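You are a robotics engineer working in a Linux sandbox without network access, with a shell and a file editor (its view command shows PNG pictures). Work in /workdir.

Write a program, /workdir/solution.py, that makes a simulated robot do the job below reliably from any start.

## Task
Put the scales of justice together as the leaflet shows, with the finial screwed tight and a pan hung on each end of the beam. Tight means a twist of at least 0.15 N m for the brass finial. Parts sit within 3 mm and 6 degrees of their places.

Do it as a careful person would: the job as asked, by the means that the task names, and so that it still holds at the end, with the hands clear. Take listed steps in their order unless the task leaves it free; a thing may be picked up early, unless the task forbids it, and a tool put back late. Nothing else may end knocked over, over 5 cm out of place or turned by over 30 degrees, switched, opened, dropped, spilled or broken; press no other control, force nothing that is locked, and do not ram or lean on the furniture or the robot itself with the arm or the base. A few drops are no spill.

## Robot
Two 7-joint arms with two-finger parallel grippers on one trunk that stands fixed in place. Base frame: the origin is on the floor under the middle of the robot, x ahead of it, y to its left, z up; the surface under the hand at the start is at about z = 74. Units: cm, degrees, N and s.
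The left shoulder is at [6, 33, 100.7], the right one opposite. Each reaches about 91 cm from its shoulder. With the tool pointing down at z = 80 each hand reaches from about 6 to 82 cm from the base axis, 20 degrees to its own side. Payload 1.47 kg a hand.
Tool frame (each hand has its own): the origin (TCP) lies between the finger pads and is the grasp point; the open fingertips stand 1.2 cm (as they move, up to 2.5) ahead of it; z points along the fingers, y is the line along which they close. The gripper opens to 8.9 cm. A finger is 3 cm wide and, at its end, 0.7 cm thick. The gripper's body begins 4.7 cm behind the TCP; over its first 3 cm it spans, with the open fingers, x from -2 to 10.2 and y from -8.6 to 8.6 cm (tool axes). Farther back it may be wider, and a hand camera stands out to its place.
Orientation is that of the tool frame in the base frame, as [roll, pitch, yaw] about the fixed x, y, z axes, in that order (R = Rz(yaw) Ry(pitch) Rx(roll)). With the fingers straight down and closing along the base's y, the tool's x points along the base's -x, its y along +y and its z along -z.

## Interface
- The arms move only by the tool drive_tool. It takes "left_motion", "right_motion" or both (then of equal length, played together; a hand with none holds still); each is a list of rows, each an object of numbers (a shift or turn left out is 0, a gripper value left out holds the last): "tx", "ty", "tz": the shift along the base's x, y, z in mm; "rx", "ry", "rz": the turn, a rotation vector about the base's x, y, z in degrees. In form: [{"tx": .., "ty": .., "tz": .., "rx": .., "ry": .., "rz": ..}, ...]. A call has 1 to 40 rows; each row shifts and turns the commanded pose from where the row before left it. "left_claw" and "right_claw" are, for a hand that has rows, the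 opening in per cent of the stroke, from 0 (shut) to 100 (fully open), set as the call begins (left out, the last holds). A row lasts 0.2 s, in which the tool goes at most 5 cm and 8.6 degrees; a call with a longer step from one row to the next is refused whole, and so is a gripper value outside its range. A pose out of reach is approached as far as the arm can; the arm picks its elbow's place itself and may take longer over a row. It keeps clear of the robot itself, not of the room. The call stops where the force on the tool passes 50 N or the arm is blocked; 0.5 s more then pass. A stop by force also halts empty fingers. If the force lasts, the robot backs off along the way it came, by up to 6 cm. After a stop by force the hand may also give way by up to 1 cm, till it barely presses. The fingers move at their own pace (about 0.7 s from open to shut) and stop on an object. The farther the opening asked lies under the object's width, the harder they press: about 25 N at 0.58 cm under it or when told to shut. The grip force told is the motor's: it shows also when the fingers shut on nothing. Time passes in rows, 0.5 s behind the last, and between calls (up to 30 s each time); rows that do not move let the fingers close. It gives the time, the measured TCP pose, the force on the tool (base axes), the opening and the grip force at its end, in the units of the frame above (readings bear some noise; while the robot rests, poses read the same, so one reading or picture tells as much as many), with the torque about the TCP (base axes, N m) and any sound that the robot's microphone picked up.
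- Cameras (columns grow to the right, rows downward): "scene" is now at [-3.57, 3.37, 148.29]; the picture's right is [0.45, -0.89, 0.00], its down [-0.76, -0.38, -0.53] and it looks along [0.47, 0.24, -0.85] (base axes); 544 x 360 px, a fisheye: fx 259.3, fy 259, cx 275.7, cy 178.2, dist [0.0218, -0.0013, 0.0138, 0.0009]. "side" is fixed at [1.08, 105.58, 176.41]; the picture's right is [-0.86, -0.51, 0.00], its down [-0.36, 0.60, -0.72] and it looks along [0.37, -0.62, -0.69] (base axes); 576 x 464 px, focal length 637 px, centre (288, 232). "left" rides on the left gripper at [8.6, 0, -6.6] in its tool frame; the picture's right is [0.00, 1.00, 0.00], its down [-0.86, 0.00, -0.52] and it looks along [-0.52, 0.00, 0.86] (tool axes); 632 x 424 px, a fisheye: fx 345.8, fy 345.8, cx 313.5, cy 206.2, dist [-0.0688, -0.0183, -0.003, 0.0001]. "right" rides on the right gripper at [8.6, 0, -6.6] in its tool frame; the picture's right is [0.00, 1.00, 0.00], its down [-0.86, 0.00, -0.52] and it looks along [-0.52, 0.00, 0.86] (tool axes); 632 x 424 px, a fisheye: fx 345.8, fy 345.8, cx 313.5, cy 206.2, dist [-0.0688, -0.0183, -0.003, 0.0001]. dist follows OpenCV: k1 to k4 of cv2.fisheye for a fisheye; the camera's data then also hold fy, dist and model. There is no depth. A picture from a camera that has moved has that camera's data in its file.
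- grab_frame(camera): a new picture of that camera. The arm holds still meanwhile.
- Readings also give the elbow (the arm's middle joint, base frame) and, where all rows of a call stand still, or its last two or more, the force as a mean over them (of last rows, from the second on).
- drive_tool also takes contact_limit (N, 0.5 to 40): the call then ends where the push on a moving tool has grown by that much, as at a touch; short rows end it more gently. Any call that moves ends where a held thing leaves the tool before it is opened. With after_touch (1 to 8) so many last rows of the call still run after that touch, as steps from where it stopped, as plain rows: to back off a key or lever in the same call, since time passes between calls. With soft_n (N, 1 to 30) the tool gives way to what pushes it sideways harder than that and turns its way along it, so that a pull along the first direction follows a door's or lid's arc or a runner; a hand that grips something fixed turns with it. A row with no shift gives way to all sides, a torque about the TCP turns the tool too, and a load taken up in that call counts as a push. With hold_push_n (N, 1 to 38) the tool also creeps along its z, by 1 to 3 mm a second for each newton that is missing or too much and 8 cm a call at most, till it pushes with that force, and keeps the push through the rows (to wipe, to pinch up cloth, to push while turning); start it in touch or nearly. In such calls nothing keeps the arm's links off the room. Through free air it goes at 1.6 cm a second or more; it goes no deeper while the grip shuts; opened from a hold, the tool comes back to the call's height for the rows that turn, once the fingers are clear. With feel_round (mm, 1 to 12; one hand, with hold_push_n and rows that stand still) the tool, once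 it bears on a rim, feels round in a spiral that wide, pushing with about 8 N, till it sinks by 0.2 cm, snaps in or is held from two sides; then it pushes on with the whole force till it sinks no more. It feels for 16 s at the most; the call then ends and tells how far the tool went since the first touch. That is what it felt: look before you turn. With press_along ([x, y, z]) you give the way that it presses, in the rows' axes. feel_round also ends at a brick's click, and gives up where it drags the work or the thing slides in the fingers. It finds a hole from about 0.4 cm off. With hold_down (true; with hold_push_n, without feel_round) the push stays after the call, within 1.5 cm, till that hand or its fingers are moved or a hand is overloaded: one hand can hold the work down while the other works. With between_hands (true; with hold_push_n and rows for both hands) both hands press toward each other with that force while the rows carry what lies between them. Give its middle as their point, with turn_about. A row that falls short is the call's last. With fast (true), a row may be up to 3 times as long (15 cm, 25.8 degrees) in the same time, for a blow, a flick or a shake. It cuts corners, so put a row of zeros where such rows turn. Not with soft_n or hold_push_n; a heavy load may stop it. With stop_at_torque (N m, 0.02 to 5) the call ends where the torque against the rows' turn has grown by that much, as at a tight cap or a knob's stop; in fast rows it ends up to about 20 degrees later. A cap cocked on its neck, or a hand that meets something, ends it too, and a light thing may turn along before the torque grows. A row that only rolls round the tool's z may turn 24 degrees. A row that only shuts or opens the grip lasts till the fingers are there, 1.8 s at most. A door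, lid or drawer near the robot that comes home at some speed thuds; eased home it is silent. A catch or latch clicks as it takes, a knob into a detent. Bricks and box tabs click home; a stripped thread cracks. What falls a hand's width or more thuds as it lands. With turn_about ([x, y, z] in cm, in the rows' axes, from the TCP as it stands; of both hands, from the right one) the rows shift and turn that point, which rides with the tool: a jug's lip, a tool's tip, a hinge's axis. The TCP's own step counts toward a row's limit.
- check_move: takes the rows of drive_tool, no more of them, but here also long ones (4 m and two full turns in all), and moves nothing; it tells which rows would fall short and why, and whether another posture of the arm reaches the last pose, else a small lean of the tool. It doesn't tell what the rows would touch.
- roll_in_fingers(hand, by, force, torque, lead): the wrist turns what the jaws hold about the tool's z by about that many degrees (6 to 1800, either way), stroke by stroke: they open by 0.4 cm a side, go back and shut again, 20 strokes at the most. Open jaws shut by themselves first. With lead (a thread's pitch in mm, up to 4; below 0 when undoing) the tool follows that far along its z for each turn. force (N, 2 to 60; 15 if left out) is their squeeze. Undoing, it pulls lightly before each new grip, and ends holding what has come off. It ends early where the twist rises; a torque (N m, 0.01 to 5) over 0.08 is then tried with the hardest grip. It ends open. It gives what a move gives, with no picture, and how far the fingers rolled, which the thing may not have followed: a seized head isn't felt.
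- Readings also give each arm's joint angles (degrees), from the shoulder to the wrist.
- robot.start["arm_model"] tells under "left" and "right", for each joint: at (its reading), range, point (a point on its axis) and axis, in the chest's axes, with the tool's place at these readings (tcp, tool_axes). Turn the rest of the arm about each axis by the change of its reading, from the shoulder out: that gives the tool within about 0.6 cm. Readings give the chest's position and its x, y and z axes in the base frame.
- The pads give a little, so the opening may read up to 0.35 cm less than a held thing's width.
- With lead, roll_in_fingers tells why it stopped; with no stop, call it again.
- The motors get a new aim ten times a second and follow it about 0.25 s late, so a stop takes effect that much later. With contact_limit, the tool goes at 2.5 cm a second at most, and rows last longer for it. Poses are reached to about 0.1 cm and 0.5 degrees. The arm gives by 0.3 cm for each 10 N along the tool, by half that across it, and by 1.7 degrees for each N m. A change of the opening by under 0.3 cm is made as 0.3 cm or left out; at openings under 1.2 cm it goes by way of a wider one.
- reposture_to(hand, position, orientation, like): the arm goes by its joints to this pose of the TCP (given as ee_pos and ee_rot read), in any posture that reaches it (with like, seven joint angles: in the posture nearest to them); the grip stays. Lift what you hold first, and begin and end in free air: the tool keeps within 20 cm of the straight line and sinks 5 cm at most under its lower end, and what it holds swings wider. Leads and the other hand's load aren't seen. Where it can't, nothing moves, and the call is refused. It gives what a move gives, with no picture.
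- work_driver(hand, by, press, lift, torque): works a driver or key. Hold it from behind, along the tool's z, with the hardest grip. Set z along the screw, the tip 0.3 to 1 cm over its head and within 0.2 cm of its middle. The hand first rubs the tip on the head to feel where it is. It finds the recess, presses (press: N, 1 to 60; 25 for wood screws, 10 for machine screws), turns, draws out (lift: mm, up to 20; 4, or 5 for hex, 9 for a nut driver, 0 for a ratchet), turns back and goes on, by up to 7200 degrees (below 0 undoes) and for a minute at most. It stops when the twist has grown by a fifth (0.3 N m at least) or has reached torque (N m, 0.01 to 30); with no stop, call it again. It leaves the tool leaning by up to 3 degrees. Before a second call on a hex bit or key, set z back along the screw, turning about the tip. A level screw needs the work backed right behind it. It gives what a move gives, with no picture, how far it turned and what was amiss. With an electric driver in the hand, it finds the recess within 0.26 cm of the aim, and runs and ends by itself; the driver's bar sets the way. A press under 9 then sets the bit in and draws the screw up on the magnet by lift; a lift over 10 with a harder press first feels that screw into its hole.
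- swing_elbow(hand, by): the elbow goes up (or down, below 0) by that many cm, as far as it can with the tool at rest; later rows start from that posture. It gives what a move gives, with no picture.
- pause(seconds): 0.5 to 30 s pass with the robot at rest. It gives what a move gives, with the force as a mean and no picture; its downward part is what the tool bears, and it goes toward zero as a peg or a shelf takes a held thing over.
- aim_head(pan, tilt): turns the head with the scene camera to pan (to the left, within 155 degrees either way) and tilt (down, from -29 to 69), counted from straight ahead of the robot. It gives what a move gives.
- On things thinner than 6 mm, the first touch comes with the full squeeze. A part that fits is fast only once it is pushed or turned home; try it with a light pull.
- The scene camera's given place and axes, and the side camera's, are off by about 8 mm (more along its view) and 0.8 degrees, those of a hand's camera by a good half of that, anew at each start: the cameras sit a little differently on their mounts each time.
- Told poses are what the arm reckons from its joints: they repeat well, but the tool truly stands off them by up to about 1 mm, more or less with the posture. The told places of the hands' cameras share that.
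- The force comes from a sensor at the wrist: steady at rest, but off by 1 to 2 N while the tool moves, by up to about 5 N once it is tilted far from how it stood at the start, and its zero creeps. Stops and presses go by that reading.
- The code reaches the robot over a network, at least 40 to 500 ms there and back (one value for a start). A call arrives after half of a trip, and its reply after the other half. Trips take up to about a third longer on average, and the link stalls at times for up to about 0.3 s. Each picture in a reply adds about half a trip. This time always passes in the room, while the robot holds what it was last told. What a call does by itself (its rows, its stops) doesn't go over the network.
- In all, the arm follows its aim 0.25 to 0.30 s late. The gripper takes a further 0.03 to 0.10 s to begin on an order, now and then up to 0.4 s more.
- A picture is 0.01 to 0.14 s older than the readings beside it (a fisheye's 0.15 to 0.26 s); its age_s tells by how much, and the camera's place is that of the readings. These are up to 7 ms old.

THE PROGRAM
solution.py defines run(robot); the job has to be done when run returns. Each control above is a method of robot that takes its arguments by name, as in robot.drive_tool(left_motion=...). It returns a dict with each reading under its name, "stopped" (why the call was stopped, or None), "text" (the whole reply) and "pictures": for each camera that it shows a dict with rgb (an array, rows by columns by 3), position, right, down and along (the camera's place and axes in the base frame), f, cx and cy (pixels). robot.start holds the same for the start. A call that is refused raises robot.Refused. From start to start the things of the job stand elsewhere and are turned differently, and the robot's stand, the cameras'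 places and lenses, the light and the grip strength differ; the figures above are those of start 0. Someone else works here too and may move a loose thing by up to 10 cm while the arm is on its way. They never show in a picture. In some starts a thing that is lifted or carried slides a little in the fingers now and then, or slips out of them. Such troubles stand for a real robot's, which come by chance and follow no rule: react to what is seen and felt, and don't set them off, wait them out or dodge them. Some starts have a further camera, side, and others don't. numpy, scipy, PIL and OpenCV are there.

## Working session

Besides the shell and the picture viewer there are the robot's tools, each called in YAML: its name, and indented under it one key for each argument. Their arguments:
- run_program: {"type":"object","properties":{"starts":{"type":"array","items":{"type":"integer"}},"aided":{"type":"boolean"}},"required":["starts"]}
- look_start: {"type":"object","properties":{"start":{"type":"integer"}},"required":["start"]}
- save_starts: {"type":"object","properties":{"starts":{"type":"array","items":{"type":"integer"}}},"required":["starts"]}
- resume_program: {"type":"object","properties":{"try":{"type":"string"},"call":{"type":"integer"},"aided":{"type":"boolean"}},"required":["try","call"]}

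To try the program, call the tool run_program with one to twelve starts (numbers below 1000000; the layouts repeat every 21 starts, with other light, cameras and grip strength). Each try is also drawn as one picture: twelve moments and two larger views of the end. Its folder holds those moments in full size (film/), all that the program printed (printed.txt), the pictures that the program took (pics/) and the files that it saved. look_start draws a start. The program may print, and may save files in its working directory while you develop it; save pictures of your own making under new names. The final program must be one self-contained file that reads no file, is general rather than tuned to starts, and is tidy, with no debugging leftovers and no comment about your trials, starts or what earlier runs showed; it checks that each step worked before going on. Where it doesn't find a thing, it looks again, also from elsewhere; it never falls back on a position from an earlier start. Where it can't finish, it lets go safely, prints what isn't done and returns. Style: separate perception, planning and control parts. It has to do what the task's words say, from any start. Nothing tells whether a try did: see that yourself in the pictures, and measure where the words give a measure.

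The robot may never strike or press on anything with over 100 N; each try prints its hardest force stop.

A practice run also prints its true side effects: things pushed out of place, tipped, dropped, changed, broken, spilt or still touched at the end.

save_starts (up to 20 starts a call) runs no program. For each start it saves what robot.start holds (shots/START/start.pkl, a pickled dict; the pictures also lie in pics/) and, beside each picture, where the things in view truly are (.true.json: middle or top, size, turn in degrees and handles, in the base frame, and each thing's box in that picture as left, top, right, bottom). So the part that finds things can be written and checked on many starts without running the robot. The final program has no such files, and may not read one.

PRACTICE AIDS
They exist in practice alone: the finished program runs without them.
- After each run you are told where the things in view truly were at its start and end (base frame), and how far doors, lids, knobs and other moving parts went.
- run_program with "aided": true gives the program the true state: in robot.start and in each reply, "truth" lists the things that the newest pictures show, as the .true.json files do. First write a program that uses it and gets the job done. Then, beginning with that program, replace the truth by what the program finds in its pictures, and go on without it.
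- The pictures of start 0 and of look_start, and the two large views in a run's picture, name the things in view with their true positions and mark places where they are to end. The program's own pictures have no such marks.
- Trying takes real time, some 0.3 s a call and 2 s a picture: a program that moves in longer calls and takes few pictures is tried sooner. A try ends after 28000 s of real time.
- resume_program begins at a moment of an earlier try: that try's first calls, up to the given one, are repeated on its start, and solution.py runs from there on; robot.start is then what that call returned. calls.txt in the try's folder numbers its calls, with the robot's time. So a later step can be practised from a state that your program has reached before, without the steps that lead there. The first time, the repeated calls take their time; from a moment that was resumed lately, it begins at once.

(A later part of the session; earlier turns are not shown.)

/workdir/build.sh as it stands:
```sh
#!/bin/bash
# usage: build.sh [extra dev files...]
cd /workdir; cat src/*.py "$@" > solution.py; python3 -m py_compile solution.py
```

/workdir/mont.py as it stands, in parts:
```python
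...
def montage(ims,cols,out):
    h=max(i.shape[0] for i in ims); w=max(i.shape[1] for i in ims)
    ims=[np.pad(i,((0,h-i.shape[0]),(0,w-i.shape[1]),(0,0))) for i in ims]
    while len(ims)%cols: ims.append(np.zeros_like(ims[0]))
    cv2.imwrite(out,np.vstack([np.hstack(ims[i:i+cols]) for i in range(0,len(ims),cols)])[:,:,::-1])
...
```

run_program:
  starts: [102,109,57,48,61,101,99,104]
  aided: true

```text
start 102: the program ran to its end; ended at 1718 s after 638 calls; force stops 0; side effects: none; picture: runs/039_start102/film.png
truly, at the start (base frame, cm): marble plinth middle [68.5, 5.4, 82.2], turned -9.0 degrees; reeded column middle [67.9, 33.0, 79.5], turned 103.0 degrees; balance beam middle [75.1, -11.6, 75.2], turned 108.0 degrees; hanging pan middle [73.2, 22.6, 78.3], turned -8.0 degrees; hanging pan middle [61.0, -25.1, 78.3], turned 92.0 degrees; brass finial middle [53.2, 13.0, 75.2], turned 128.0 degrees
truly, at the end (base frame, cm): marble plinth middle [62.6, 5.5, 82.2], turned -9.0 degrees; reeded column middle [62.6, 5.4, 82.5], turned 58.0 degrees; balance beam middle [62.6, 5.5, 89.2], turned 171.0 degrees; hanging pan middle [70.9, 4.1, 85.8], turned -10.0 degrees; hanging pan middle [54.2, 6.7, 85.8], turned 172.0 degrees; brass finial middle [62.6, 5.5, 90.9], turned -155.0 degrees
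column DROP | column DROP | column DROP | column DROP | column DROP | column DROP | column DROP | column DROP | beam DROP | finial DROP | The scales are put together.
VERDICT OK [0.13 1.  ]

start 109: the program ran to its end; ended at 1183 s after 374 calls; force stops 0; side effects: none; picture: runs/039_start109/film.png
truly, at the start (base frame, cm): marble plinth middle [66.0, 13.1, 82.2], turned -96.0 degrees; reeded column middle [71.7, 30.9, 79.5], turned -142.0 degrees; balance beam middle [61.3, -6.2, 75.2], turned 104.0 degrees; hanging pan middle [72.3, 40.7, 78.3], turned 85.0 degrees; hanging pan middle [48.2, 18.5, 78.3], turned -33.0 degrees; brass finial middle [61.7, 53.0, 75.2], turned -1.0 degrees
truly, at the end (base frame, cm): marble plinth middle [66.0, 13.1, 82.2], turned -96.0 degrees; reeded column middle [66.0, 13.0, 82.5], turned -43.0 degrees; balance beam middle [65.9, 13.1, 89.2], turned -95.0 degrees; hanging pan middle [66.7, 21.5, 85.8], turned 85.0 degrees; hanging pan middle [65.2, 4.7, 85.8], turned -96.0 degrees; brass finial middle [66.0, 13.1, 90.9], turned 32.0 degrees
column DROP | column DROP | finial DROP | pan DROP | The scales are put together.
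VERDICT OK [0.2 1. ]

start 57: the program ran to its end; ended at 1055 s after 370 calls; force stops 0; side effects: none; picture: runs/039_start57/film.png
truly, at the start (base frame, cm): marble plinth middle [69.3, 12.2, 82.2], turned 162.0 degrees; reeded column middle [71.0, 24.1, 79.5], turned -61.0 degrees; balance beam middle [77.9, -5.5, 75.2], turned 85.0 degrees; hanging pan middle [54.0, 25.7, 78.3], turned 164.0 degrees; hanging pan middle [57.1, -7.7, 78.3], turned 79.0 degrees; brass finial middle [58.1, 6.1, 75.2], turned -75.0 degrees
truly, at the end (base frame, cm): marble plinth middle [69.3, 12.4, 82.2], turned 137.0 degrees; reeded column middle [69.3, 12.4, 82.5], turned -112.0 degrees; balance beam middle [69.4, 12.4, 89.2], turned -43.0 degrees; hanging pan middle [75.4, 6.5, 85.8], turned 136.0 degrees; hanging pan middle [63.1, 18.1, 85.8], turned 137.0 degrees; brass finial middle [69.3, 12.4, 90.9], turned -140.0 degrees
beam DROP | beam DROP | left hand stayed 0.8 cm and 0 degrees short (stopped in row 17 (left hand): force on tool changed by as much as was asked; commanded pose now lies on row's line, as far along as tool got) | beam is not where it was | finial DROP | finial DROP | pan DROP | The scales are put together.
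VERDICT OK [0.16 1.  ]

start 48: the program ran to its end; ended at 617 s after 202 calls; force stops 0; side effects: none; picture: runs/039_start48/film.png
truly, at the start (base frame, cm): marble plinth middle [65.4, 21.3, 82.2], turned 159.0 degrees; reeded column middle [46.3, 24.5, 79.5], turned 150.0 degrees; balance beam middle [71.2, -4.0, 75.2], turned 85.0 degrees; hanging pan middle [57.0, 37.1, 78.3], turned -1.0 degrees; hanging pan middle [61.5, -3.2, 78.3], turned -38.0 degrees; brass finial middle [79.7, 13.8, 75.2], turned 76.0 degrees
truly, at the end (base frame, cm): marble plinth middle [65.4, 21.3, 82.2], turned 159.0 degrees; reeded column middle [65.4, 21.3, 82.5], turned 136.0 degrees; balance beam middle [65.4, 21.3, 89.2], turned 159.0 degrees; hanging pan middle [73.2, 18.2, 85.8], turned -22.0 degrees; hanging pan middle [57.5, 24.4, 85.8], turned -21.0 degrees; brass finial middle [65.4, 21.3, 90.9], turned 178.0 degrees
The scales are put together.
VERDICT OK [0.15 1.  ]

start 61: the program ran to its end; ended at 692 s after 230 calls; force stops 0; side effects: none; picture: runs/039_start61/film.png
truly, at the start (base frame, cm): marble plinth middle [35.9, 19.9, 82.2], turned -39.0 degrees; reeded column middle [56.1, 10.9, 79.5], turned -52.0 degrees; balance beam middle [47.4, -1.0, 75.2], turned 146.0 degrees; hanging pan middle [67.7, 23.6, 78.3], turned -83.0 degrees; hanging pan middle [69.6, -26.0, 78.3], turned -167.0 degrees; brass finial middle [48.2, 11.9, 75.2], turned -165.0 degrees
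truly, at the end (base frame, cm): marble plinth middle [36.0, 19.6, 82.2], turned -42.0 degrees; reeded column middle [35.9, 19.5, 82.5], turned -110.0 degrees; balance beam middle [36.0, 19.6, 89.2], turned 138.0 degrees; hanging pan middle [29.7, 25.2, 85.8], turned -42.0 degrees; hanging pan middle [42.3, 14.1, 85.8], turned -39.0 degrees; brass finial middle [36.0, 19.6, 90.9], turned -127.0 degrees
pan DROP | The scales are put together.
VERDICT OK [0.19 3.  ]

start 101: the program ran to its end; ended at 529 s after 164 calls; force stops 0; side effects: none; picture: runs/039_start101/film.png
truly, at the start (base frame, cm): marble plinth middle [65.3, 30.8, 82.2], turned 110.0 degrees; reeded column middle [53.5, 38.1, 79.5], turned 92.0 degrees; balance beam middle [53.3, -13.8, 75.2], turned 14.0 degrees; hanging pan middle [64.7, 46.3, 78.3], turned 94.0 degrees; hanging pan middle [68.8, 8.5, 78.3], turned -1.0 degrees; brass finial middle [55.5, 46.1, 75.2], turned -151.0 degrees
truly, at the end (base frame, cm): marble plinth middle [61.2, 27.0, 82.2], turned 109.0 degrees; reeded column middle [61.4, 27.1, 82.5], turned 22.0 degrees; balance beam middle [61.2, 27.0, 89.2], turned -70.0 degrees; hanging pan middle [64.1, 19.0, 85.8], turned 110.0 degrees; hanging pan middle [58.3, 34.9, 85.8], turned 110.0 degrees; brass finial middle [61.2, 27.0, 90.9], turned 154.0 degrees
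column and its seat have shifted against each other | The scales are put together.
VERDICT OK [0.22 1.  ]

start 99: the program ran to its end; ended at 664 s after 209 calls; force stops 0; side effects: none; picture: runs/039_start99/film.png
truly, at the start (base frame, cm): marble plinth middle [69.3, 12.2, 82.2], turned 162.0 degrees; reeded column middle [71.0, 24.1, 79.5], turned -61.0 degrees; balance beam middle [77.9, -5.5, 75.2], turned 85.0 degrees; hanging pan middle [54.0, 25.7, 78.3], turned 164.0 degrees; hanging pan middle [57.1, -7.7, 78.3], turned 79.0 degrees; brass finial middle [58.1, 6.1, 75.2], turned -75.0 degrees
truly, at the end (base frame, cm): marble plinth middle [69.3, 12.2, 82.2], turned 136.0 degrees; reeded column middle [69.4, 12.2, 82.5], turned -112.0 degrees; balance beam middle [69.3, 12.2, 89.2], turned -44.0 degrees; hanging pan middle [75.4, 6.4, 85.8], turned 136.0 degrees; hanging pan middle [63.2, 18.0, 85.8], turned 136.0 degrees; brass finial middle [69.3, 12.2, 90.9], turned -172.0 degrees
The scales are put together.
VERDICT OK [0.11 0.  ]

start 104: the program ran to its end; ended at 624 s after 198 calls; force stops 0; side effects: none; picture: runs/039_start104/film.png
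truly, at the start (base frame, cm): marble plinth middle [64.3, 14.3, 82.2], turned 17.0 degrees; reeded column middle [56.4, 43.5, 79.5], turned 65.0 degrees; balance beam middle [45.4, 7.7, 75.2], turned -178.0 degrees; hanging pan middle [65.3, 33.3, 78.3], turned -74.0 degrees; hanging pan middle [70.1, -15.0, 78.3], turned -60.0 degrees; brass finial middle [63.9, 43.3, 75.2], turned -55.0 degrees
truly, at the end (base frame, cm): marble plinth middle [64.3, 14.3, 82.2], turned 17.0 degrees; reeded column middle [64.3, 14.3, 82.5], turned 84.0 degrees; balance beam middle [64.2, 14.4, 89.2], turned -164.0 degrees; hanging pan middle [56.1, 12.0, 85.8], turned -164.0 degrees; hanging pan middle [72.5, 16.6, 85.8], turned -163.0 degrees; brass finial middle [64.3, 14.3, 90.9], turned 169.0 degrees
The scales are put together.
VERDICT OK [0.2 1. ]
```

```bash
cd /workdir && grep -nE "choose|has left|swing|drag" runs/039_start102/out.txt | cut -c1-260 | head -70; cat runs/039_start102/printed.txt | tail -20; grep -l swing runs/039*/out.txt
```

```text
41:  drag (24.7s) plinth cost 0.6 left w1.00 tool [68.62  5.88 87.87] tilt 20 -> table [62.54  5.38 73.98] yaw 171.3 lean 0.0
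57:  choose (0.0s) None
58:  choose (1.7s) column cost 4.2 left w3.20 tool [67.87 33.04 85.44] tilt 0 -> seat [62.53  5.4  76.98] yaw 171.8 lean 0.0
69:the column has left the fingers
99:  choose (0.0s) None
100:  choose (14.4s) column cost 15.2 left w2.55 tool [81.66 29.55 77.  ] tilt 18 -> table [ 41.24 -14.75  75.96] yaw -150.0 lean 91.8
114:the column has left the fingers
144:  choose (0.0s) None
145:  choose (12.7s) column cost 15.2 left w2.55 tool [81.32 29.59 77.  ] tilt 18 -> table [ 41.24 -14.75  75.96] yaw -150.0 lean 91.8
160:the column has left the fingers
230:  choose (0.0s) None
231:  choose (11.5s) column cost 10.4 right w2.55 tool [ 48.08 -12.75  77.01] tilt 17 -> table [42.    0.   73.98] yaw 0.0 lean 0.0
245:the column has left the fingers
278:  choose (0.0s) None
279:  choose (9.7s) column cost 10.8 right w2.55 tool [31.91  0.3  77.01] tilt 17 -> table [42.    0.   73.98] yaw 0.0 lean 0.0
302:  choose (0.0s) None
303:  choose (4.3s) column cost 4.2 left w3.20 tool [41.96  0.07 85.44] tilt 0 -> seat [62.57  5.39 76.98] yaw 171.4 lean 0.0
317:the column has left the fingers
348:  choose (0.0s) None
349:  choose (8.1s) column cost 10.4 left w2.55 tool [40.92  9.93 77.38] tilt 32 -> table [ 46.   -12.    73.98] yaw 0.0 lean 0.0
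363:the column has left the fingers
393:  choose (0.0s) None
394:  choose (9.1s) column cost 10.5 left w2.55 tool [44.44  7.69 77.38] tilt 32 -> table [ 46.   -12.    73.98] yaw 0.0 lean 0.0
408:the column has left the fingers
438:  choose (0.0s) None
439:  choose (7.4s) column cost 11.6 right w2.55 tool [60.31 -2.74 77.52] tilt 22 -> table [ 46.   -12.    73.98] yaw 0.0 lean 0.0
453:the column has left the fingers
523:  choose (0.0s) None
524:  choose (6.3s) column cost 10.6 right w2.55 tool [ 42.88 -24.76  77.01] tilt 17 -> table [42.    0.   73.98] yaw 0.0 lean 0.0
545:  choose (0.0s) None
546:  choose (2.3s) column cost 4.2 left w3.20 tool [42.01 -0.04 85.44] tilt 0 -> seat [62.58  5.41 76.98] yaw 171.2 lean 0.0
577:  choose (0.0s) None
578:  drag (0.3s) beam cost 1.0 right w0.40 tool [71.79 -3.86 77.59] tilt 20 -> table [ 72.24 -11.67  73.96] yaw 108.2 lean 0.0
625:  choose (0.2s) beam cost 6.2 right w1.95 tool [ 73.61 -11.21  76.97] tilt 15 -> seat [62.59  5.4  87.98] yaw 171.2 lean 0.0
639:the beam has left the fingers
668:  choose (0.2s) beam cost 5.8 right w1.95 tool [ 72.24 -11.97  76.97] tilt 15 -> seat [62.59  5.39 87.98] yaw 171.2 lean 0.0
700:  choose (1.1s) finial cost 7.9 right w2.45 tool [52.98 13.28 77.11] tilt 30 -> seat [62.57  5.37 89.43] yaw 171.6 lean 0.0
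711:the finial has left the fingers
739:  choose (1.0s) finial cost 7.5 left w2.45 tool [55.68 14.44 77.11] tilt 30 -> seat [62.59  5.41 89.43] yaw 171.6 lean 0.0
798:  choose (5.7s) pan cost 5.5 left w2.20 tool [73.28 22.66 84.17] tilt 0 -> seat [54.2   6.77 81.43] yaw 171.3 lean 0.0
799:  choose (5.8s) pan cost 4.9 right w2.20 tool [ 61.12 -25.16  84.17] tilt 0 -> seat [54.2   6.77 81.43] yaw 171.3 lean 0.0
864:  choose (1.5s) pan cost 7.1 left w2.20 tool [73.09 23.14 84.37] tilt 12 -> seat [71.02  4.23 81.43] yaw -8.5 lean 0.0
column DROP | column DROP | column DROP | column DROP | column DROP | column DROP | column DROP | column DROP | beam DROP | finial DROP | The scales are put together.
VERDICT OK [0.13 1.  ]
```

View /workdir/runs/039_start102/film.png

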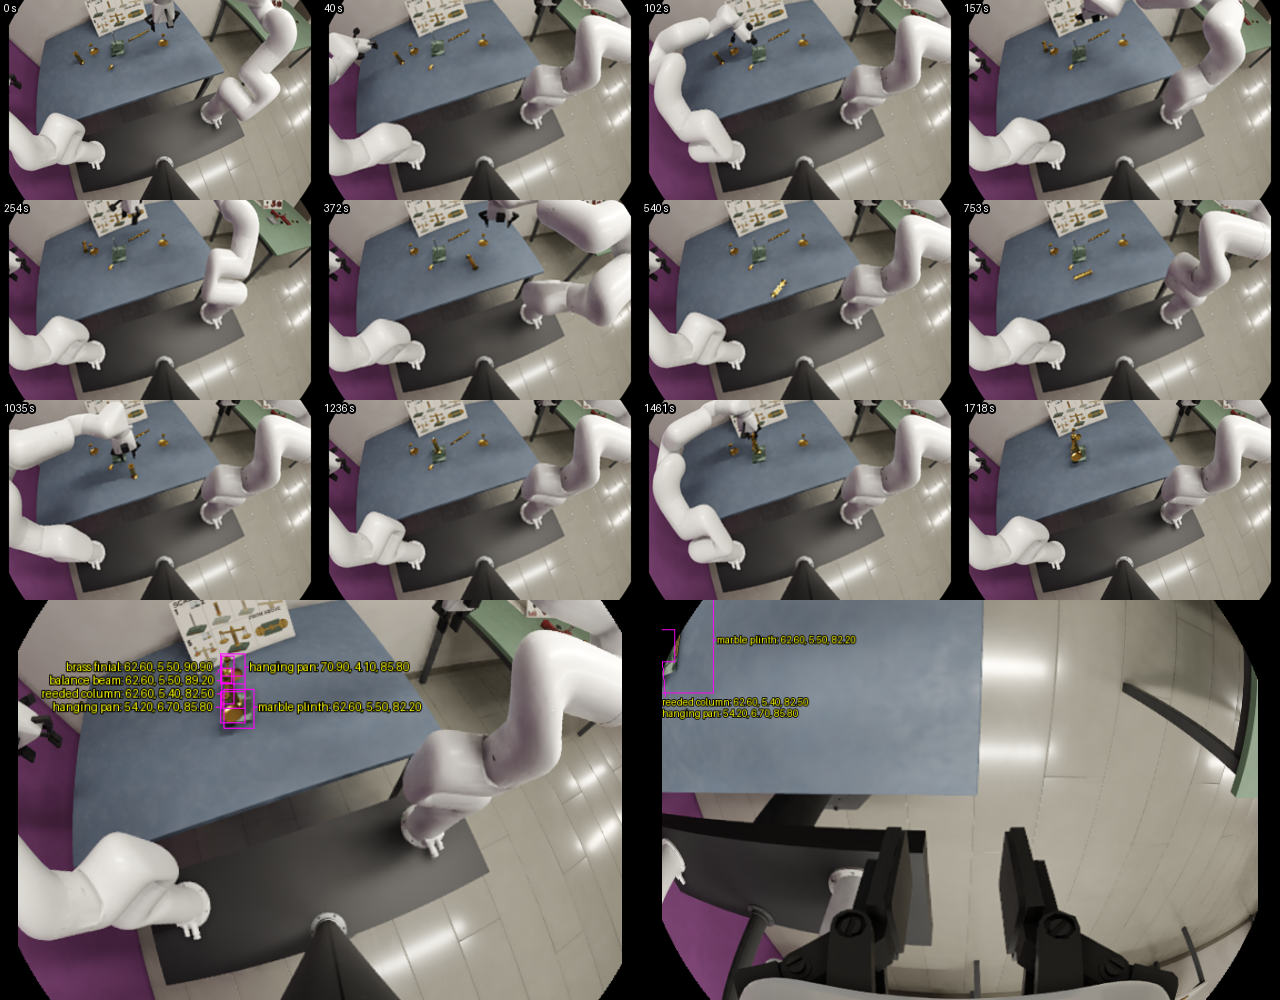

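```bash
cd /workdir && ./build.sh && wc solution.py && python -m pyflakes solution.py 2>&1 | head; grep -nE "open\(|pickle|truth|import " solution.py | head -30; cp solution.py solution_040.py; rm -rf src_040; cp -r src src_040
```

```text
  2483  14645 124438 solution.py
python3.13: No module named pyflakes
8:from collections import Counter, namedtuple
10:import cv2
11:import numpy as np
12:from scipy.ndimage import map_coordinates, uniform_filter
13:from scipy.sparse.csgraph import dijkstra
14:from scipy.spatial import cKDTree
15:from scipy.spatial.transform import Rotation
1829:    def open(self, hand, opening):
1846:        self.open(hand, 0)
1922:            self.hands.open(hand, opening)
2055:        self.hands.open(self.hand, 0)
2066:        self.hands.open(self.hand, opening)
```

run_program:
  starts: [111,112,113,114,115,116,117,118,119,120,121,122]

```text
start 111: the program ran to its end; ended at 682 s after 228 calls; force stops 0; side effects: none; picture: runs/040_start111/film.png
truly, at the start (base frame, cm): marble plinth middle [65.4, 21.3, 82.2], turned 159.0 degrees; reeded column middle [46.3, 24.5, 79.5], turned 150.0 degrees; balance beam middle [71.1, -4.0, 75.2], turned 85.0 degrees; hanging pan middle [57.0, 37.0, 78.3], turned -1.0 degrees; hanging pan middle [61.5, -3.2, 78.3], turned -38.0 degrees; brass finial middle [79.7, 13.8, 75.2], turned 76.0 degrees
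truly, at the end (base frame, cm): marble plinth middle [62.5, 21.4, 82.2], turned 159.0 degrees; reeded column middle [62.6, 21.4, 82.5], turned 138.0 degrees; balance beam middle [62.6, 21.3, 89.2], turned 159.0 degrees; hanging pan middle [70.4, 18.2, 85.8], turned -21.0 degrees; hanging pan middle [54.6, 24.3, 85.8], turned -21.0 degrees; brass finial middle [62.5, 21.4, 90.9], turned 89.0 degrees
the fingers closed to 0.0 cm where the finial should be
the column sits 0.8 mm and 0.2 degrees from its place
the beam sits 1.0 mm and 0.1 degrees from its place
the finial sits 0.2 mm and 0.2 degrees from its place
the finial is home and bears a twist of over 0.15 N m
the pan sits 1.1 mm and 0.1 degrees from its place
the pan sits 1.2 mm and 0.3 degrees from its place
the pan sits 0.8 mm and 1.1 degrees from its place
the pan sits 1.1 mm and 0.6 degrees from its place
The scales are put together.

start 112: the program ran to its end; ended at 526 s after 176 calls; force stops 0; side effects: none; picture: runs/040_start112/film.png
truly, at the start (base frame, cm): marble plinth middle [70.0, 1.7, 82.2], turned 91.0 degrees; reeded column middle [76.5, 22.6, 79.5], turned -10.0 degrees; balance beam middle [44.3, 5.9, 75.2], turned -154.0 degrees; hanging pan middle [54.1, 31.8, 78.3], turned -88.0 degrees; hanging pan middle [47.4, -10.6, 78.3], turned -79.0 degrees; brass finial middle [68.2, 37.8, 75.2], turned 127.0 degrees
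truly, at the end (base frame, cm): marble plinth middle [66.9, 1.7, 82.2], turned 91.0 degrees; reeded column middle [66.9, 1.7, 82.5], turned -10.0 degrees; balance beam middle [66.9, 1.6, 89.2], turned 91.0 degrees; hanging pan middle [66.8, 10.2, 85.8], turned -90.0 degrees; hanging pan middle [67.0, -6.8, 85.8], turned -89.0 degrees; brass finial middle [66.9, 1.7, 90.9], turned 127.0 degrees
the column sits 1.3 mm and 0.2 degrees from its place
the beam sits 0.9 mm and 0.4 degrees from its place
the finial sits 0.4 mm and 0.2 degrees from its place
the finial is home and bears a twist of over 0.15 N m
the pan sits 1.8 mm and 0.4 degrees from its place
the pan sits 2.8 mm and 0.6 degrees from its place
the pan sits 0.7 mm and 1.3 degrees from its place
the pan sits 0.7 mm and 0.4 degrees from its place
The scales are put together.

start 113: the program ran to its end; ended at 796 s after 245 calls; force stops 0; side effects: none; picture: runs/040_start113/film.png
truly, at the start (base frame, cm): marble plinth middle [59.8, 11.3, 82.2], turned -63.0 degrees; reeded column middle [80.1, 11.6, 79.5], turned -24.0 degrees; balance beam middle [69.2, -11.7, 75.2], turned -145.0 degrees; hanging pan middle [78.1, 28.7, 78.3], turned 44.0 degrees; hanging pan middle [62.3, -29.7, 78.3], turned -35.0 degrees; brass finial middle [61.3, 42.0, 75.2], turned 83.0 degrees
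truly, at the end (base frame, cm): marble plinth middle [59.8, 11.3, 82.2], turned -63.0 degrees; reeded column middle [59.8, 11.4, 82.5], turned -73.0 degrees; balance beam middle [59.8, 11.4, 89.2], turned 116.0 degrees; hanging pan middle [56.0, 18.9, 85.8], turned 116.0 degrees; hanging pan middle [63.5, 3.7, 85.8], turned -63.0 degrees; brass finial middle [59.8, 11.3, 90.9], turned 144.0 degrees
the column sits 0.8 mm and 0.3 degrees from its place
the fingers closed to 0.0 cm where the beam should be
the beam has left the fingers
the beam did not go home
the beam did not go home
the beam sits 1.2 mm and 0.3 degrees from its place
the finial sits 0.2 mm and 0.0 degrees from its place
the finial is home and bears a twist of over 0.15 N m
the pan sits 1.7 mm and 0.7 degrees from its place
the pan sits 1.1 mm and 0.2 degrees from its place
the pan sits 0.6 mm and 0.3 degrees from its place
the pan sits 1.2 mm and 0.4 degrees from its place
The scales are put together.

start 114: the program ran to its end; ended at 575 s after 192 calls; force stops 0; side effects: none; picture: runs/040_start114/film.png
truly, at the start (base frame, cm): marble plinth middle [56.6, 5.9, 82.2], turned -1.0 degrees; reeded column middle [55.9, 17.3, 79.5], turned 136.0 degrees; balance beam middle [69.5, -7.7, 75.2], turned -81.0 degrees; hanging pan middle [48.5, 30.1, 78.3], turned 147.0 degrees; hanging pan middle [58.3, -15.9, 78.3], turned 143.0 degrees; brass finial middle [39.8, 24.6, 75.2], turned 14.0 degrees
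truly, at the end (base frame, cm): marble plinth middle [56.6, 5.9, 82.2], turned -1.0 degrees; reeded column middle [56.6, 5.9, 82.5], turned 135.0 degrees; balance beam middle [56.6, 6.0, 89.2], turned -1.0 degrees; hanging pan middle [65.1, 5.7, 85.8], turned -1.0 degrees; hanging pan middle [48.2, 6.1, 85.8], turned 179.0 degrees; brass finial middle [56.6, 5.9, 90.9], turned 157.0 degrees
the column sits 0.6 mm and 0.2 degrees from its place
the beam sits 0.4 mm and 0.0 degrees from its place
the finial sits 0.2 mm and 0.0 degrees from its place
the finial is home and bears a twist of over 0.15 N m
the fingers closed to 0.0 cm where the pan should be
the pan sits 2.7 mm and 0.4 degrees from its place
the pan sits 0.9 mm and 0.3 degrees from its place
the pan sits 1.3 mm and 0.8 degrees from its place
the pan sits 1.0 mm and 0.5 degrees from its place
The scales are put together.

start 115: the program ran to its end; ended at 511 s after 164 calls; force stops 0; side effects: none; picture: runs/040_start115/film.png
truly, at the start (base frame, cm): marble plinth middle [66.7, 11.3, 82.2], turned 93.0 degrees; reeded column middle [61.9, -13.9, 79.5], turned -134.0 degrees; balance beam middle [73.3, -11.7, 75.2], turned -101.0 degrees; hanging pan middle [66.6, 37.2, 78.3], turned -84.0 degrees; hanging pan middle [60.0, -23.4, 78.3], turned -54.0 degrees; brass finial middle [61.6, 23.7, 75.2], turned 106.0 degrees
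truly, at the end (base frame, cm): marble plinth middle [66.7, 11.3, 82.2], turned 93.0 degrees; reeded column middle [66.7, 11.3, 82.5], turned 168.0 degrees; balance beam middle [66.7, 11.3, 89.2], turned -87.0 degrees; hanging pan middle [66.3, 19.8, 85.8], turned -87.0 degrees; hanging pan middle [67.1, 2.9, 85.8], turned -88.0 degrees; brass finial middle [66.7, 11.3, 90.9], turned -145.0 degrees
the column sits 0.4 mm and 0.2 degrees from its place
the beam sits 0.7 mm and 0.4 degrees from its place
the finial sits 0.2 mm and 0.2 degrees from its place
the finial is home and bears a twist of over 0.15 N m
the pan sits 1.9 mm and 1.0 degrees from its place
the pan sits 1.0 mm and 0.4 degrees from its place
the pan sits 1.0 mm and 0.8 degrees from its place
the pan sits 0.7 mm and 0.5 degrees from its place
The scales are put together.

start 116: the program ran to its end; ended at 785 s after 246 calls; force stops 0; side effects: none; picture: runs/040_start116/film.png
truly, at the start (base frame, cm): marble plinth middle [64.3, 18.4, 82.2], turned 158.0 degrees; reeded column middle [43.7, 28.6, 79.5], turned 103.0 degrees; balance beam middle [63.5, -17.8, 75.2], turned -148.0 degrees; hanging pan middle [73.5, 30.8, 78.3], turned 97.0 degrees; hanging pan middle [79.2, 4.1, 78.3], turned -95.0 degrees; brass finial middle [73.1, 42.7, 75.2], turned 90.0 degrees
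truly, at the end (base frame, cm): marble plinth middle [64.3, 18.5, 82.2], turned 159.0 degrees; reeded column middle [64.3, 18.5, 82.5], turned 92.0 degrees; balance beam middle [64.3, 18.5, 89.2], turned 159.0 degrees; hanging pan middle [56.3, 21.6, 85.8], turned 159.0 degrees; hanging pan middle [72.2, 15.3, 85.8], turned -22.0 degrees; brass finial middle [64.3, 18.5, 90.9], turned 135.0 degrees
the column sits 0.2 mm and 0.1 degrees from its place
the right hand stayed 0.8 cm and 0 degrees short (stopped in row 17 (right hand): the force on the tool changed by as much as was asked; the commanded pose now lies on the row's line, as far along as the tool got)
the beam is not where it was
the beam sits 0.2 mm and 0.5 degrees from its place
the finial sits 0.2 mm and 0.3 degrees from its place
the finial is home and bears a twist of over 0.15 N m
the pan sits 2.1 mm and 0.4 degrees from its place
the pan sits 1.7 mm and 0.2 degrees from its place
the pan sits 2.3 mm and 0.9 degrees from its place
the pan sits 0.9 mm and 0.6 degrees from its place
The scales are put together.

start 117: the program ran to its end; ended at 641 s after 221 calls; force stops 0; side effects: none; picture: runs/040_start117/film.png
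truly, at the start (base frame, cm): marble plinth middle [67.3, 26.1, 82.2], turned 8.0 degrees; reeded column middle [56.6, 9.3, 79.5], turned -103.0 degrees; balance beam middle [70.1, 12.4, 75.2], turned -7.0 degrees; hanging pan middle [70.5, 51.1, 78.3], turned 138.0 degrees; hanging pan middle [62.2, -8.1, 78.3], turned 46.0 degrees; brass finial middle [47.1, 18.1, 75.2], turned 80.0 degrees
truly, at the end (base frame, cm): marble plinth middle [67.3, 26.2, 82.2], turned 8.0 degrees; reeded column middle [67.4, 26.1, 82.5], turned -106.0 degrees; balance beam middle [67.3, 26.1, 89.2], turned 8.0 degrees; hanging pan middle [59.0, 24.9, 85.8], turned 9.0 degrees; hanging pan middle [75.8, 27.2, 85.8], turned 8.0 degrees; brass finial middle [67.3, 26.2, 90.9], turned 144.0 degrees
the column sits 1.8 mm and 0.3 degrees from its place
the beam sits 0.8 mm and 0.4 degrees from its place
the finial sits 0.2 mm and 0.1 degrees from its place
the finial is home and bears a twist of over 0.15 N m
the pan has left the fingers
the pan has left the fingers
the pan sits 0.4 mm and 0.1 degrees from its place
the pan sits 0.7 mm and 0.3 degrees from its place
the pan sits 2.1 mm and 0.5 degrees from its place
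the pan sits 1.3 mm and 0.3 degrees from its place
The scales are put together.

start 118: the program ran to its end; ended at 584 s after 192 calls; force stops 0; side effects: none; picture: runs/040_start118/film.png
truly, at the start (base frame, cm): marble plinth middle [63.7, 10.7, 82.2], turned -162.0 degrees; reeded column middle [50.7, 13.2, 79.5], turned 100.0 degrees; balance beam middle [81.6, -3.5, 75.2], turned 96.0 degrees; hanging pan middle [75.4, 28.4, 78.3], turned 56.0 degrees; hanging pan middle [57.1, -5.9, 78.3], turned -129.0 degrees; brass finial middle [61.6, 29.0, 75.2], turned -58.0 degrees
truly, at the end (base frame, cm): marble plinth middle [63.7, 11.0, 82.2], turned -160.0 degrees; reeded column middle [63.7, 11.1, 82.5], turned 130.0 degrees; balance beam middle [63.7, 11.0, 89.2], turned 20.0 degrees; hanging pan middle [71.6, 13.9, 85.8], turned 21.0 degrees; hanging pan middle [55.8, 8.1, 85.8], turned -161.0 degrees; brass finial middle [63.7, 11.0, 90.9], turned 101.0 degrees
the column sits 1.4 mm and 0.4 degrees from its place
the beam sits 0.4 mm and 0.1 degrees from its place
the finial sits 0.5 mm and 0.1 degrees from its place
the finial is home and bears a twist of over 0.15 N m
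the pan sits 0.5 mm and 0.8 degrees from its place
the pan sits 1.2 mm and 1.9 degrees from its place
the pan sits 1.3 mm and 0.7 degrees from its place
the pan sits 0.5 mm and 1.1 degrees from its place
The scales are put together.

start 119: the program ran to its end; ended at 1750 s after 617 calls; force stops 0; side effects: sj pan0 was dropped, not set down; picture: runs/040_start119/film.png
truly, at the start (base frame, cm): marble plinth middle [53.5, 11.9, 82.2], turned 136.0 degrees; reeded column middle [72.9, 25.7, 79.5], turned -65.0 degrees; balance beam middle [53.7, -18.7, 75.2], turned 141.0 degrees; hanging pan middle [75.6, 8.9, 78.3], turned 81.0 degrees; hanging pan middle [68.8, -1.0, 78.3], turned 113.0 degrees; brass finial middle [62.8, 24.1, 75.2], turned 156.0 degrees
truly, at the end (base frame, cm): marble plinth middle [53.4, 11.5, 82.2], turned 133.0 degrees; reeded column middle [53.4, 11.6, 82.5], turned -115.0 degrees; balance beam middle [53.4, 11.5, 89.2], turned 132.0 degrees; hanging pan middle [59.2, 5.3, 85.8], turned 134.0 degrees; hanging pan middle [47.7, 17.7, 85.8], turned 132.0 degrees; brass finial middle [53.4, 11.5, 90.9], turned 100.0 degrees
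the column sits 0.2 mm and 0.2 degrees from its place
the beam has left the fingers
the beam has left the fingers
the beam has left the fingers
the beam has left the fingers
the beam sits 0.9 mm and 0.2 degrees from its place
the finial has left the fingers
the finial sits 1.0 mm and 0.3 degrees from its place
the finial is home and bears a twist of over 0.15 N m
the pan sits 0.5 mm and 0.3 degrees from its place
the pan has left the fingers
the pan has left the fingers
the pan has left the fingers
the pan sits 0.8 mm and 0.6 degrees from its place
the pan sits 0.2 mm and 0.1 degrees from its place
the pan sits 0.8 mm and 0.8 degrees from its place
The scales are put together.

start 120: the program ran to its end; ended at 667 s after 208 calls; force stops 0; side effects: none; picture: runs/040_start120/film.png
truly, at the start (base frame, cm): marble plinth middle [69.3, 12.2, 82.2], turned 162.0 degrees; reeded column middle [71.0, 24.1, 79.5], turned -61.0 degrees; balance beam middle [77.9, -5.5, 75.2], turned 85.0 degrees; hanging pan middle [54.0, 25.7, 78.3], turned 164.0 degrees; hanging pan middle [57.1, -7.7, 78.3], turned 79.0 degrees; brass finial middle [58.1, 6.1, 75.2], turned -75.0 degrees
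truly, at the end (base frame, cm): marble plinth middle [69.4, 12.3, 82.2], turned 136.0 degrees; reeded column middle [69.4, 12.2, 82.5], turned -111.0 degrees; balance beam middle [69.3, 12.3, 89.2], turned -43.0 degrees; hanging pan middle [75.6, 6.4, 85.8], turned 136.0 degrees; hanging pan middle [63.2, 18.1, 85.8], turned 138.0 degrees; brass finial middle [69.4, 12.3, 90.9], turned -173.0 degrees
the column sits 0.2 mm and 0.1 degrees from its place
the beam sits 0.8 mm and 0.2 degrees from its place
the finial sits 0.2 mm and 0.2 degrees from its place
the finial is home and bears a twist of over 0.15 N m
the pan sits 0.1 mm and 1.6 degrees from its place
the pan sits 0.6 mm and 0.2 degrees from its place
the pan sits 0.7 mm and 1.2 degrees from its place
the pan sits 1.6 mm and 0.6 degrees from its place
The scales are put together.

start 121: the program ran to its end; ended at 550 s after 173 calls; force stops 0; side effects: none; picture: runs/040_start121/film.png
truly, at the start (base frame, cm): marble plinth middle [53.8, -8.2, 82.2], turned 80.0 degrees; reeded column middle [66.1, 29.8, 79.5], turned 146.0 degrees; balance beam middle [70.7, -7.2, 75.2], turned 120.0 degrees; hanging pan middle [47.3, 20.3, 78.3], turned -180.0 degrees; hanging pan middle [52.8, -24.6, 78.3], turned 53.0 degrees; brass finial middle [67.0, 11.9, 75.2], turned 149.0 degrees
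truly, at the end (base frame, cm): marble plinth middle [53.8, -8.2, 82.2], turned 79.0 degrees; reeded column middle [53.9, -8.2, 82.5], turned -149.0 degrees; balance beam middle [53.8, -8.2, 89.2], turned -101.0 degrees; hanging pan middle [55.5, 0.1, 85.8], turned -102.0 degrees; hanging pan middle [52.2, -16.5, 85.8], turned 78.0 degrees; brass finial middle [53.8, -8.2, 90.9], turned 124.0 degrees
the column sits 2.7 mm and 0.2 degrees from its place
the beam sits 0.5 mm and 0.6 degrees from its place
the finial sits 0.7 mm and 0.1 degrees from its place
the finial is home and bears a twist of over 0.15 N m
the pan sits 2.4 mm and 0.5 degrees from its place
the pan sits 1.8 mm and 0.6 degrees from its place
the pan sits 1.4 mm and 0.7 degrees from its place
the pan sits 0.7 mm and 0.8 degrees from its place
The scales are put together.

start 122: the program ran to its end; ended at 568 s after 180 calls; force stops 0; side effects: none; picture: runs/040_start122/film.png
truly, at the start (base frame, cm): marble plinth middle [65.3, 30.8, 82.2], turned 110.0 degrees; reeded column middle [53.5, 38.1, 79.5], turned 92.0 degrees; balance beam middle [53.3, -13.8, 75.2], turned 14.0 degrees; hanging pan middle [64.7, 46.3, 78.3], turned 94.0 degrees; hanging pan middle [68.8, 8.5, 78.3], turned -1.0 degrees; brass finial middle [55.5, 46.1, 75.2], turned -151.0 degrees
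truly, at the end (base frame, cm): marble plinth middle [65.3, 30.8, 82.2], turned 110.0 degrees; reeded column middle [65.3, 30.8, 82.5], turned 22.0 degrees; balance beam middle [65.3, 30.8, 89.2], turned -70.0 degrees; hanging pan middle [62.4, 38.8, 85.8], turned 109.0 degrees; hanging pan middle [68.1, 22.8, 85.8], turned 109.0 degrees; brass finial middle [65.3, 30.8, 90.9], turned -112.0 degrees
the column sits 0.3 mm and 0.2 degrees from its place
the left hand stayed 0.8 cm and 0 degrees short (stopped in row 17 (left hand): the force on the tool changed by as much as was asked; the commanded pose now lies on the row's line, as far along as the tool got)
the beam is not where it was
the beam sits 1.2 mm and 0.2 degrees from its place
the finial sits 0.2 mm and 0.1 degrees from its place
the finial is home and bears a twist of over 0.15 N m
the pan sits 2.5 mm and 0.6 degrees from its place
the pan sits 0.7 mm and 0.2 degrees from its place
the pan sits 0.9 mm and 1.2 degrees from its place
the pan sits 0.8 mm and 0.5 degrees from its place
The scales are put together.
```

View /workdir/runs/040_start119/film.png

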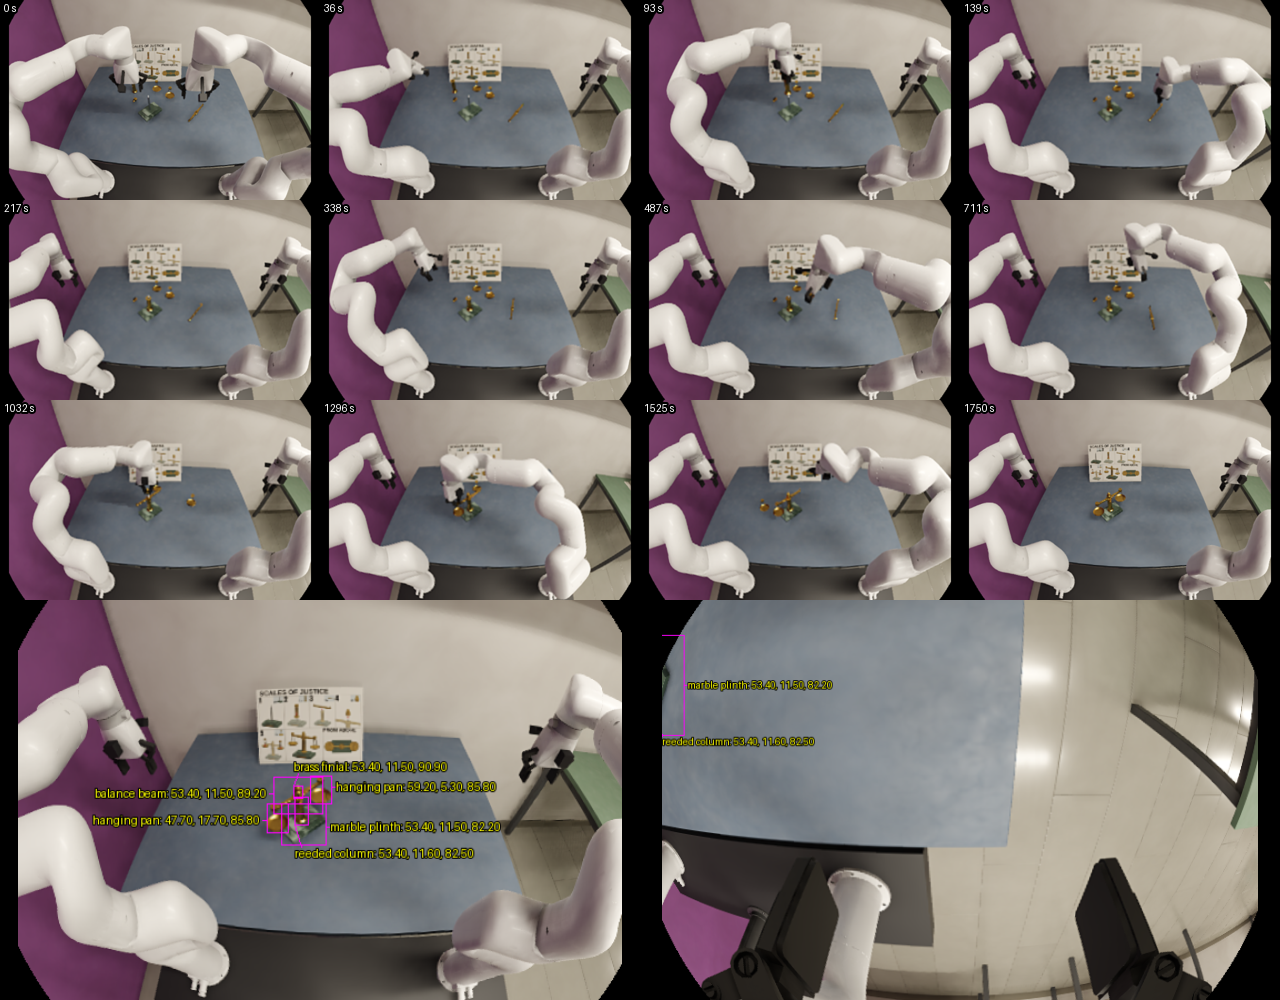

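```bash
cd /workdir && ls runs/040_start119 runs/040_start119/film; ls runs/040_start119/pics | wc -l; sed -n 1,8p runs/040_start119/calls.txt | cut -c1-300; grep -n -iE "stop|left the|thud" runs/040_start119/calls.txt | cut -c1-260 | tail -20
```

```text
runs/040_start119:
calls.txt
film
film.png
pics
printed.txt
solution.py

runs/040_start119/film:
00_0s.png
01_36s.png
02_93s.png
03_139s.png
04_217s.png
05_338s.png
06_487s.png
07_711s.png
08_1032s.png
09_1296s.png
10_1525s.png
11_1750s.png
284
1 1.9 s drive_tool
2 5.2 s reposture_to
3 6.1 s drive_tool
4 9.2 s reposture_to
5 13.5 s drive_tool
6 14.6 s pause
7 14.7 s grab_frame
8 17.9 s drive_tool
```

```bash
cd /workdir && ls runs/040_start119/pics | grep png | tr '\n' ' '; echo; awk '$2>1180' runs/040_start119/calls.txt | grep -v pause | awk '{printf "%s:%s:%s ",$1,$2,substr($4,1,5)}'; cat mont.py
```

```text
000_left.png 000_right.png 000_scene.png 000_side.png 009_right.png 013_right.png 017_right.png 024_left.png 028_left.png 032_left.png 037_left.png 046_left.png 050_left.png 059_left.png 067_right.png 076_right.png 080_right.png 084_right.png 091_left.png 094_left.png 098_left.png 102_left.png 105_left.png 108_left.png 114_left.png 120_right.png 123_right.png 126_right.png 132_right.png 137_right.png 146_right.png 149_right.png 153_right.png 158_left.png 161_left.png 165_left.png 172_right.png 181_right.png 184_right.png 187_right.png 193_left.png 196_left.png 199_left.png 203_left.png 206_left.png 211_left.png 214_left.png 220_right.png 223_right.png 226_right.png 232_right.png 237_right.png 245_right.png 248_right.png 252_right.png 257_left.png 260_left.png 263_left.png 267_left.png 270_left.png 273_left.png 278_left.png 283_right.png 286_right.png 290_right.png 295_right.png 300_right.png 306_right.png 312_right.png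 316_right.png 320_right.png 323_right.png 328_left.png 331_left.png 334_left.png 339_left.png 345_left.png 349_left.png 357_left.png 361_left.png 369_left.png 373_left.png 376_left.png 381_right.png 384_right.png 387_right.png 394_right.png 400_right.png 406_right.png 413_left.png 419_left.png 425_left.png 430_left.png 437_left.png 440_left.png 447_left.png 450_left.png 463_left.png 468_right.png 474_right.png 478_right.png 481_right.png 484_right.png 491_right.png 497_left.png 500_left.png 503_left.png 509_left.png 517_left.png 520_left.png 524_left.png 530_right.png 533_right.png 536_right.png 542_left.png 551_left.png 556_left.png 568_left.png 571_left.png 574_left.png 580_right.png 583_right.png 586_right.png 592_left.png 600_left.png 603_left.png 606_left.png 611_right.png 615_right.png 618_right.png 624_left.png 630_left.png 634_left.png 637_left.png 640_left.png 648_left.png 652_left.png 655_left.png 660_left.png 665_left.png 668_left.png 671_left.png 
406:1196.1:roll_ 407:1230.2:roll_ 408:1231.2:drive 409:1232.4:drive 410:1233.5:drive 411:1236.3:drive 413:1237.5:grab_ 414:1256.5:drive 415:1257.4:repos 416:1261.4:drive 418:1262.7:grab_ 419:1264.0:drive 420:1268.1:drive 421:1269.1:drive 422:1275.2:drive 424:1276.4:grab_ 425:1278.4:drive 426:1281.1:drive 428:1282.2:grab_ 429:1285.6:drive 431:1286.8:grab_ 432:1289.8:drive 434:1291.0:grab_ 435:1293.1:drive 436:1295.8:drive 437:1296.9:drive 438:1299.8:drive 440:1301.0:grab_ 441:1307.8:drive 442:1308.7:repos 443:1310.0:drive 444:1313.6:drive 446:1314.8:grab_ 447:1317.9:drive 449:1319.0:grab_ 450:1322.3:drive 452:1323.5:grab_ 453:1332.4:drive 454:1333.7:repos 455:1334.9:drive 456:1339.7:drive 458:1340.9:grab_ 459:1342.3:drive 460:1346.4:drive 461:1347.6:drive 462:1349.7:drive 463:1351.2:drive 464:1354.7:drive 466:1355.9:grab_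 467:1359.9:drive 469:1361.1:grab_ 470:1367.4:drive 472:1368.7:grab_ 473:1372.6:drive 474:1373.9:repos 475:1375.1:drive 476:1379.2:drive 478:1380.5:grab_ 479:1383.8:drive 481:1385.0:grab_ 482:1391.3:drive 484:1392.5:grab_ 485:1412.1:drive 486:1413.7:repos 487:1414.8:drive 488:1419.7:drive 490:1420.9:grab_ 491:1422.3:drive 492:1426.2:drive 493:1428.0:drive 494:1429.9:drive 495:1430.7:drive 496:1431.8:drive 497:1434.5:drive 499:1435.7:grab_ 500:1448.1:drive 501:1455.7:drive 503:1456.9:grab_ 504:1458.4:drive 505:1462.2:drive 506:1463.5:drive 507:1475.5:drive 508:1481.4:drive 509:1483.1:repos 510:1491.9:drive 511:1494.0:drive 512:1495.4:drive 513:1501.0:drive 515:1502.4:grab_ 516:1506.2:drive 518:1507.4:grab_ 519:1513.8:drive 521:1515.0:grab_ 522:1518.8:drive 523:1519.7:repos 524:1524.0:drive 526:1525.2:grab_ 527:1528.4:drive 529:1529.7:grab_ 530:1535.9:drive 532:1537.2:grab_ 533:1555.6:drive 534:1557.3:repos 535:1558.5:drive 536:1561.8:drive 538:1563.0:grab_ 539:1564.5:drive 540:1568.5:drive 541:1569.6:drive 542:1572.8:drive 543:1574.3:drive 544:1577.6:drive 546:1578.8:grab_ 547:1582.9:drive 549:1584.1:grab_ 550:1590.4:drive 552:1591.6:grab_ 553:1595.4:drive 554:1596.9:repos 555:1601.2:drive 557:1602.4:grab_ 558:1605.7:drive 560:1606.8:grab_ 561:1613.1:drive 563:1614.3:grab_ 564:1633.1:drive 565:1634.8:repos 566:1636.0:drive 567:1639.5:drive 569:1640.8:grab_ 570:1643.0:drive 571:1647.7:drive 572:1648.7:drive 573:1652.4:drive 575:1653.6:grab_ 576:1655.9:drive 577:1658.8:drive 579:1660.0:grab_ 580:1663.5:drive 582:1664.7:grab_ 583:1667.6:drive 585:1668.9:grab_ 586:1670.9:drive 587:1672.6:drive 588:1692.2:drive 589:1693.7:drive 590:1696.5:drive 592:1697.7:grab_ 593:1700.1:drive 594:1704.8:drive 596:1706.0:grab_ 597:1709.3:drive 599:1710.5:grab_ 600:1714.1:drive 601:1715.4:repos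 602:1719.8:drive 604:1721.0:grab_ 605:1727.7:drive 606:1728.6:repos 607:1732.2:drive 609:1733.3:grab_ 610:1736.4:drive 612:1737.6:grab_ 613:1740.9:drive 615:1742.1:grab_ 616:1748.2:drive 617:1749.5:repos import sys,pickle,cv2,numpy as np
def montage(ims,cols,out):
    h=max(i.shape[0] for i in ims); w=max(i.shape[1] for i in ims)
    ims=[np.pad(i,((0,h-i.shape[0]),(0,w-i.shape[1]),(0,0))) for i in ims]
    while len(ims)%cols: ims.append(np.zeros_like(ims[0]))
    cv2.imwrite(out,np.vstack([np.hstack(ims[i:i+cols]) for i in range(0,len(ims),cols)])[:,:,::-1])
def zoom(im,k,box=None):
    if box: im=im[max(0,box[1]):box[3],max(0,box[0]):box[2]]
    return cv2.resize(im,None,fx=k,fy=k,interpolation=cv2.INTER_CUBIC)
```

```bash
cd /workdir && python - <<'EOF'
from mont import *
names='491_right 509_left 517_left 520_left 524_left 542_left 551_left 556_left 568_left 571_left 592_left 600_left'.split()
ims=[]
for n in names:
    im=cv2.imread(f'runs/040_start119/pics/{n}.png')[:,:,::-1].copy()
    cv2.putText(im,n,(10,25),0,0.8,(255,255,0),2); ims.append(cv2.resize(im,None,fx=.8,fy=.8))
montage(ims,3,'m119.png')
EOF
```

```text
(no output)
```

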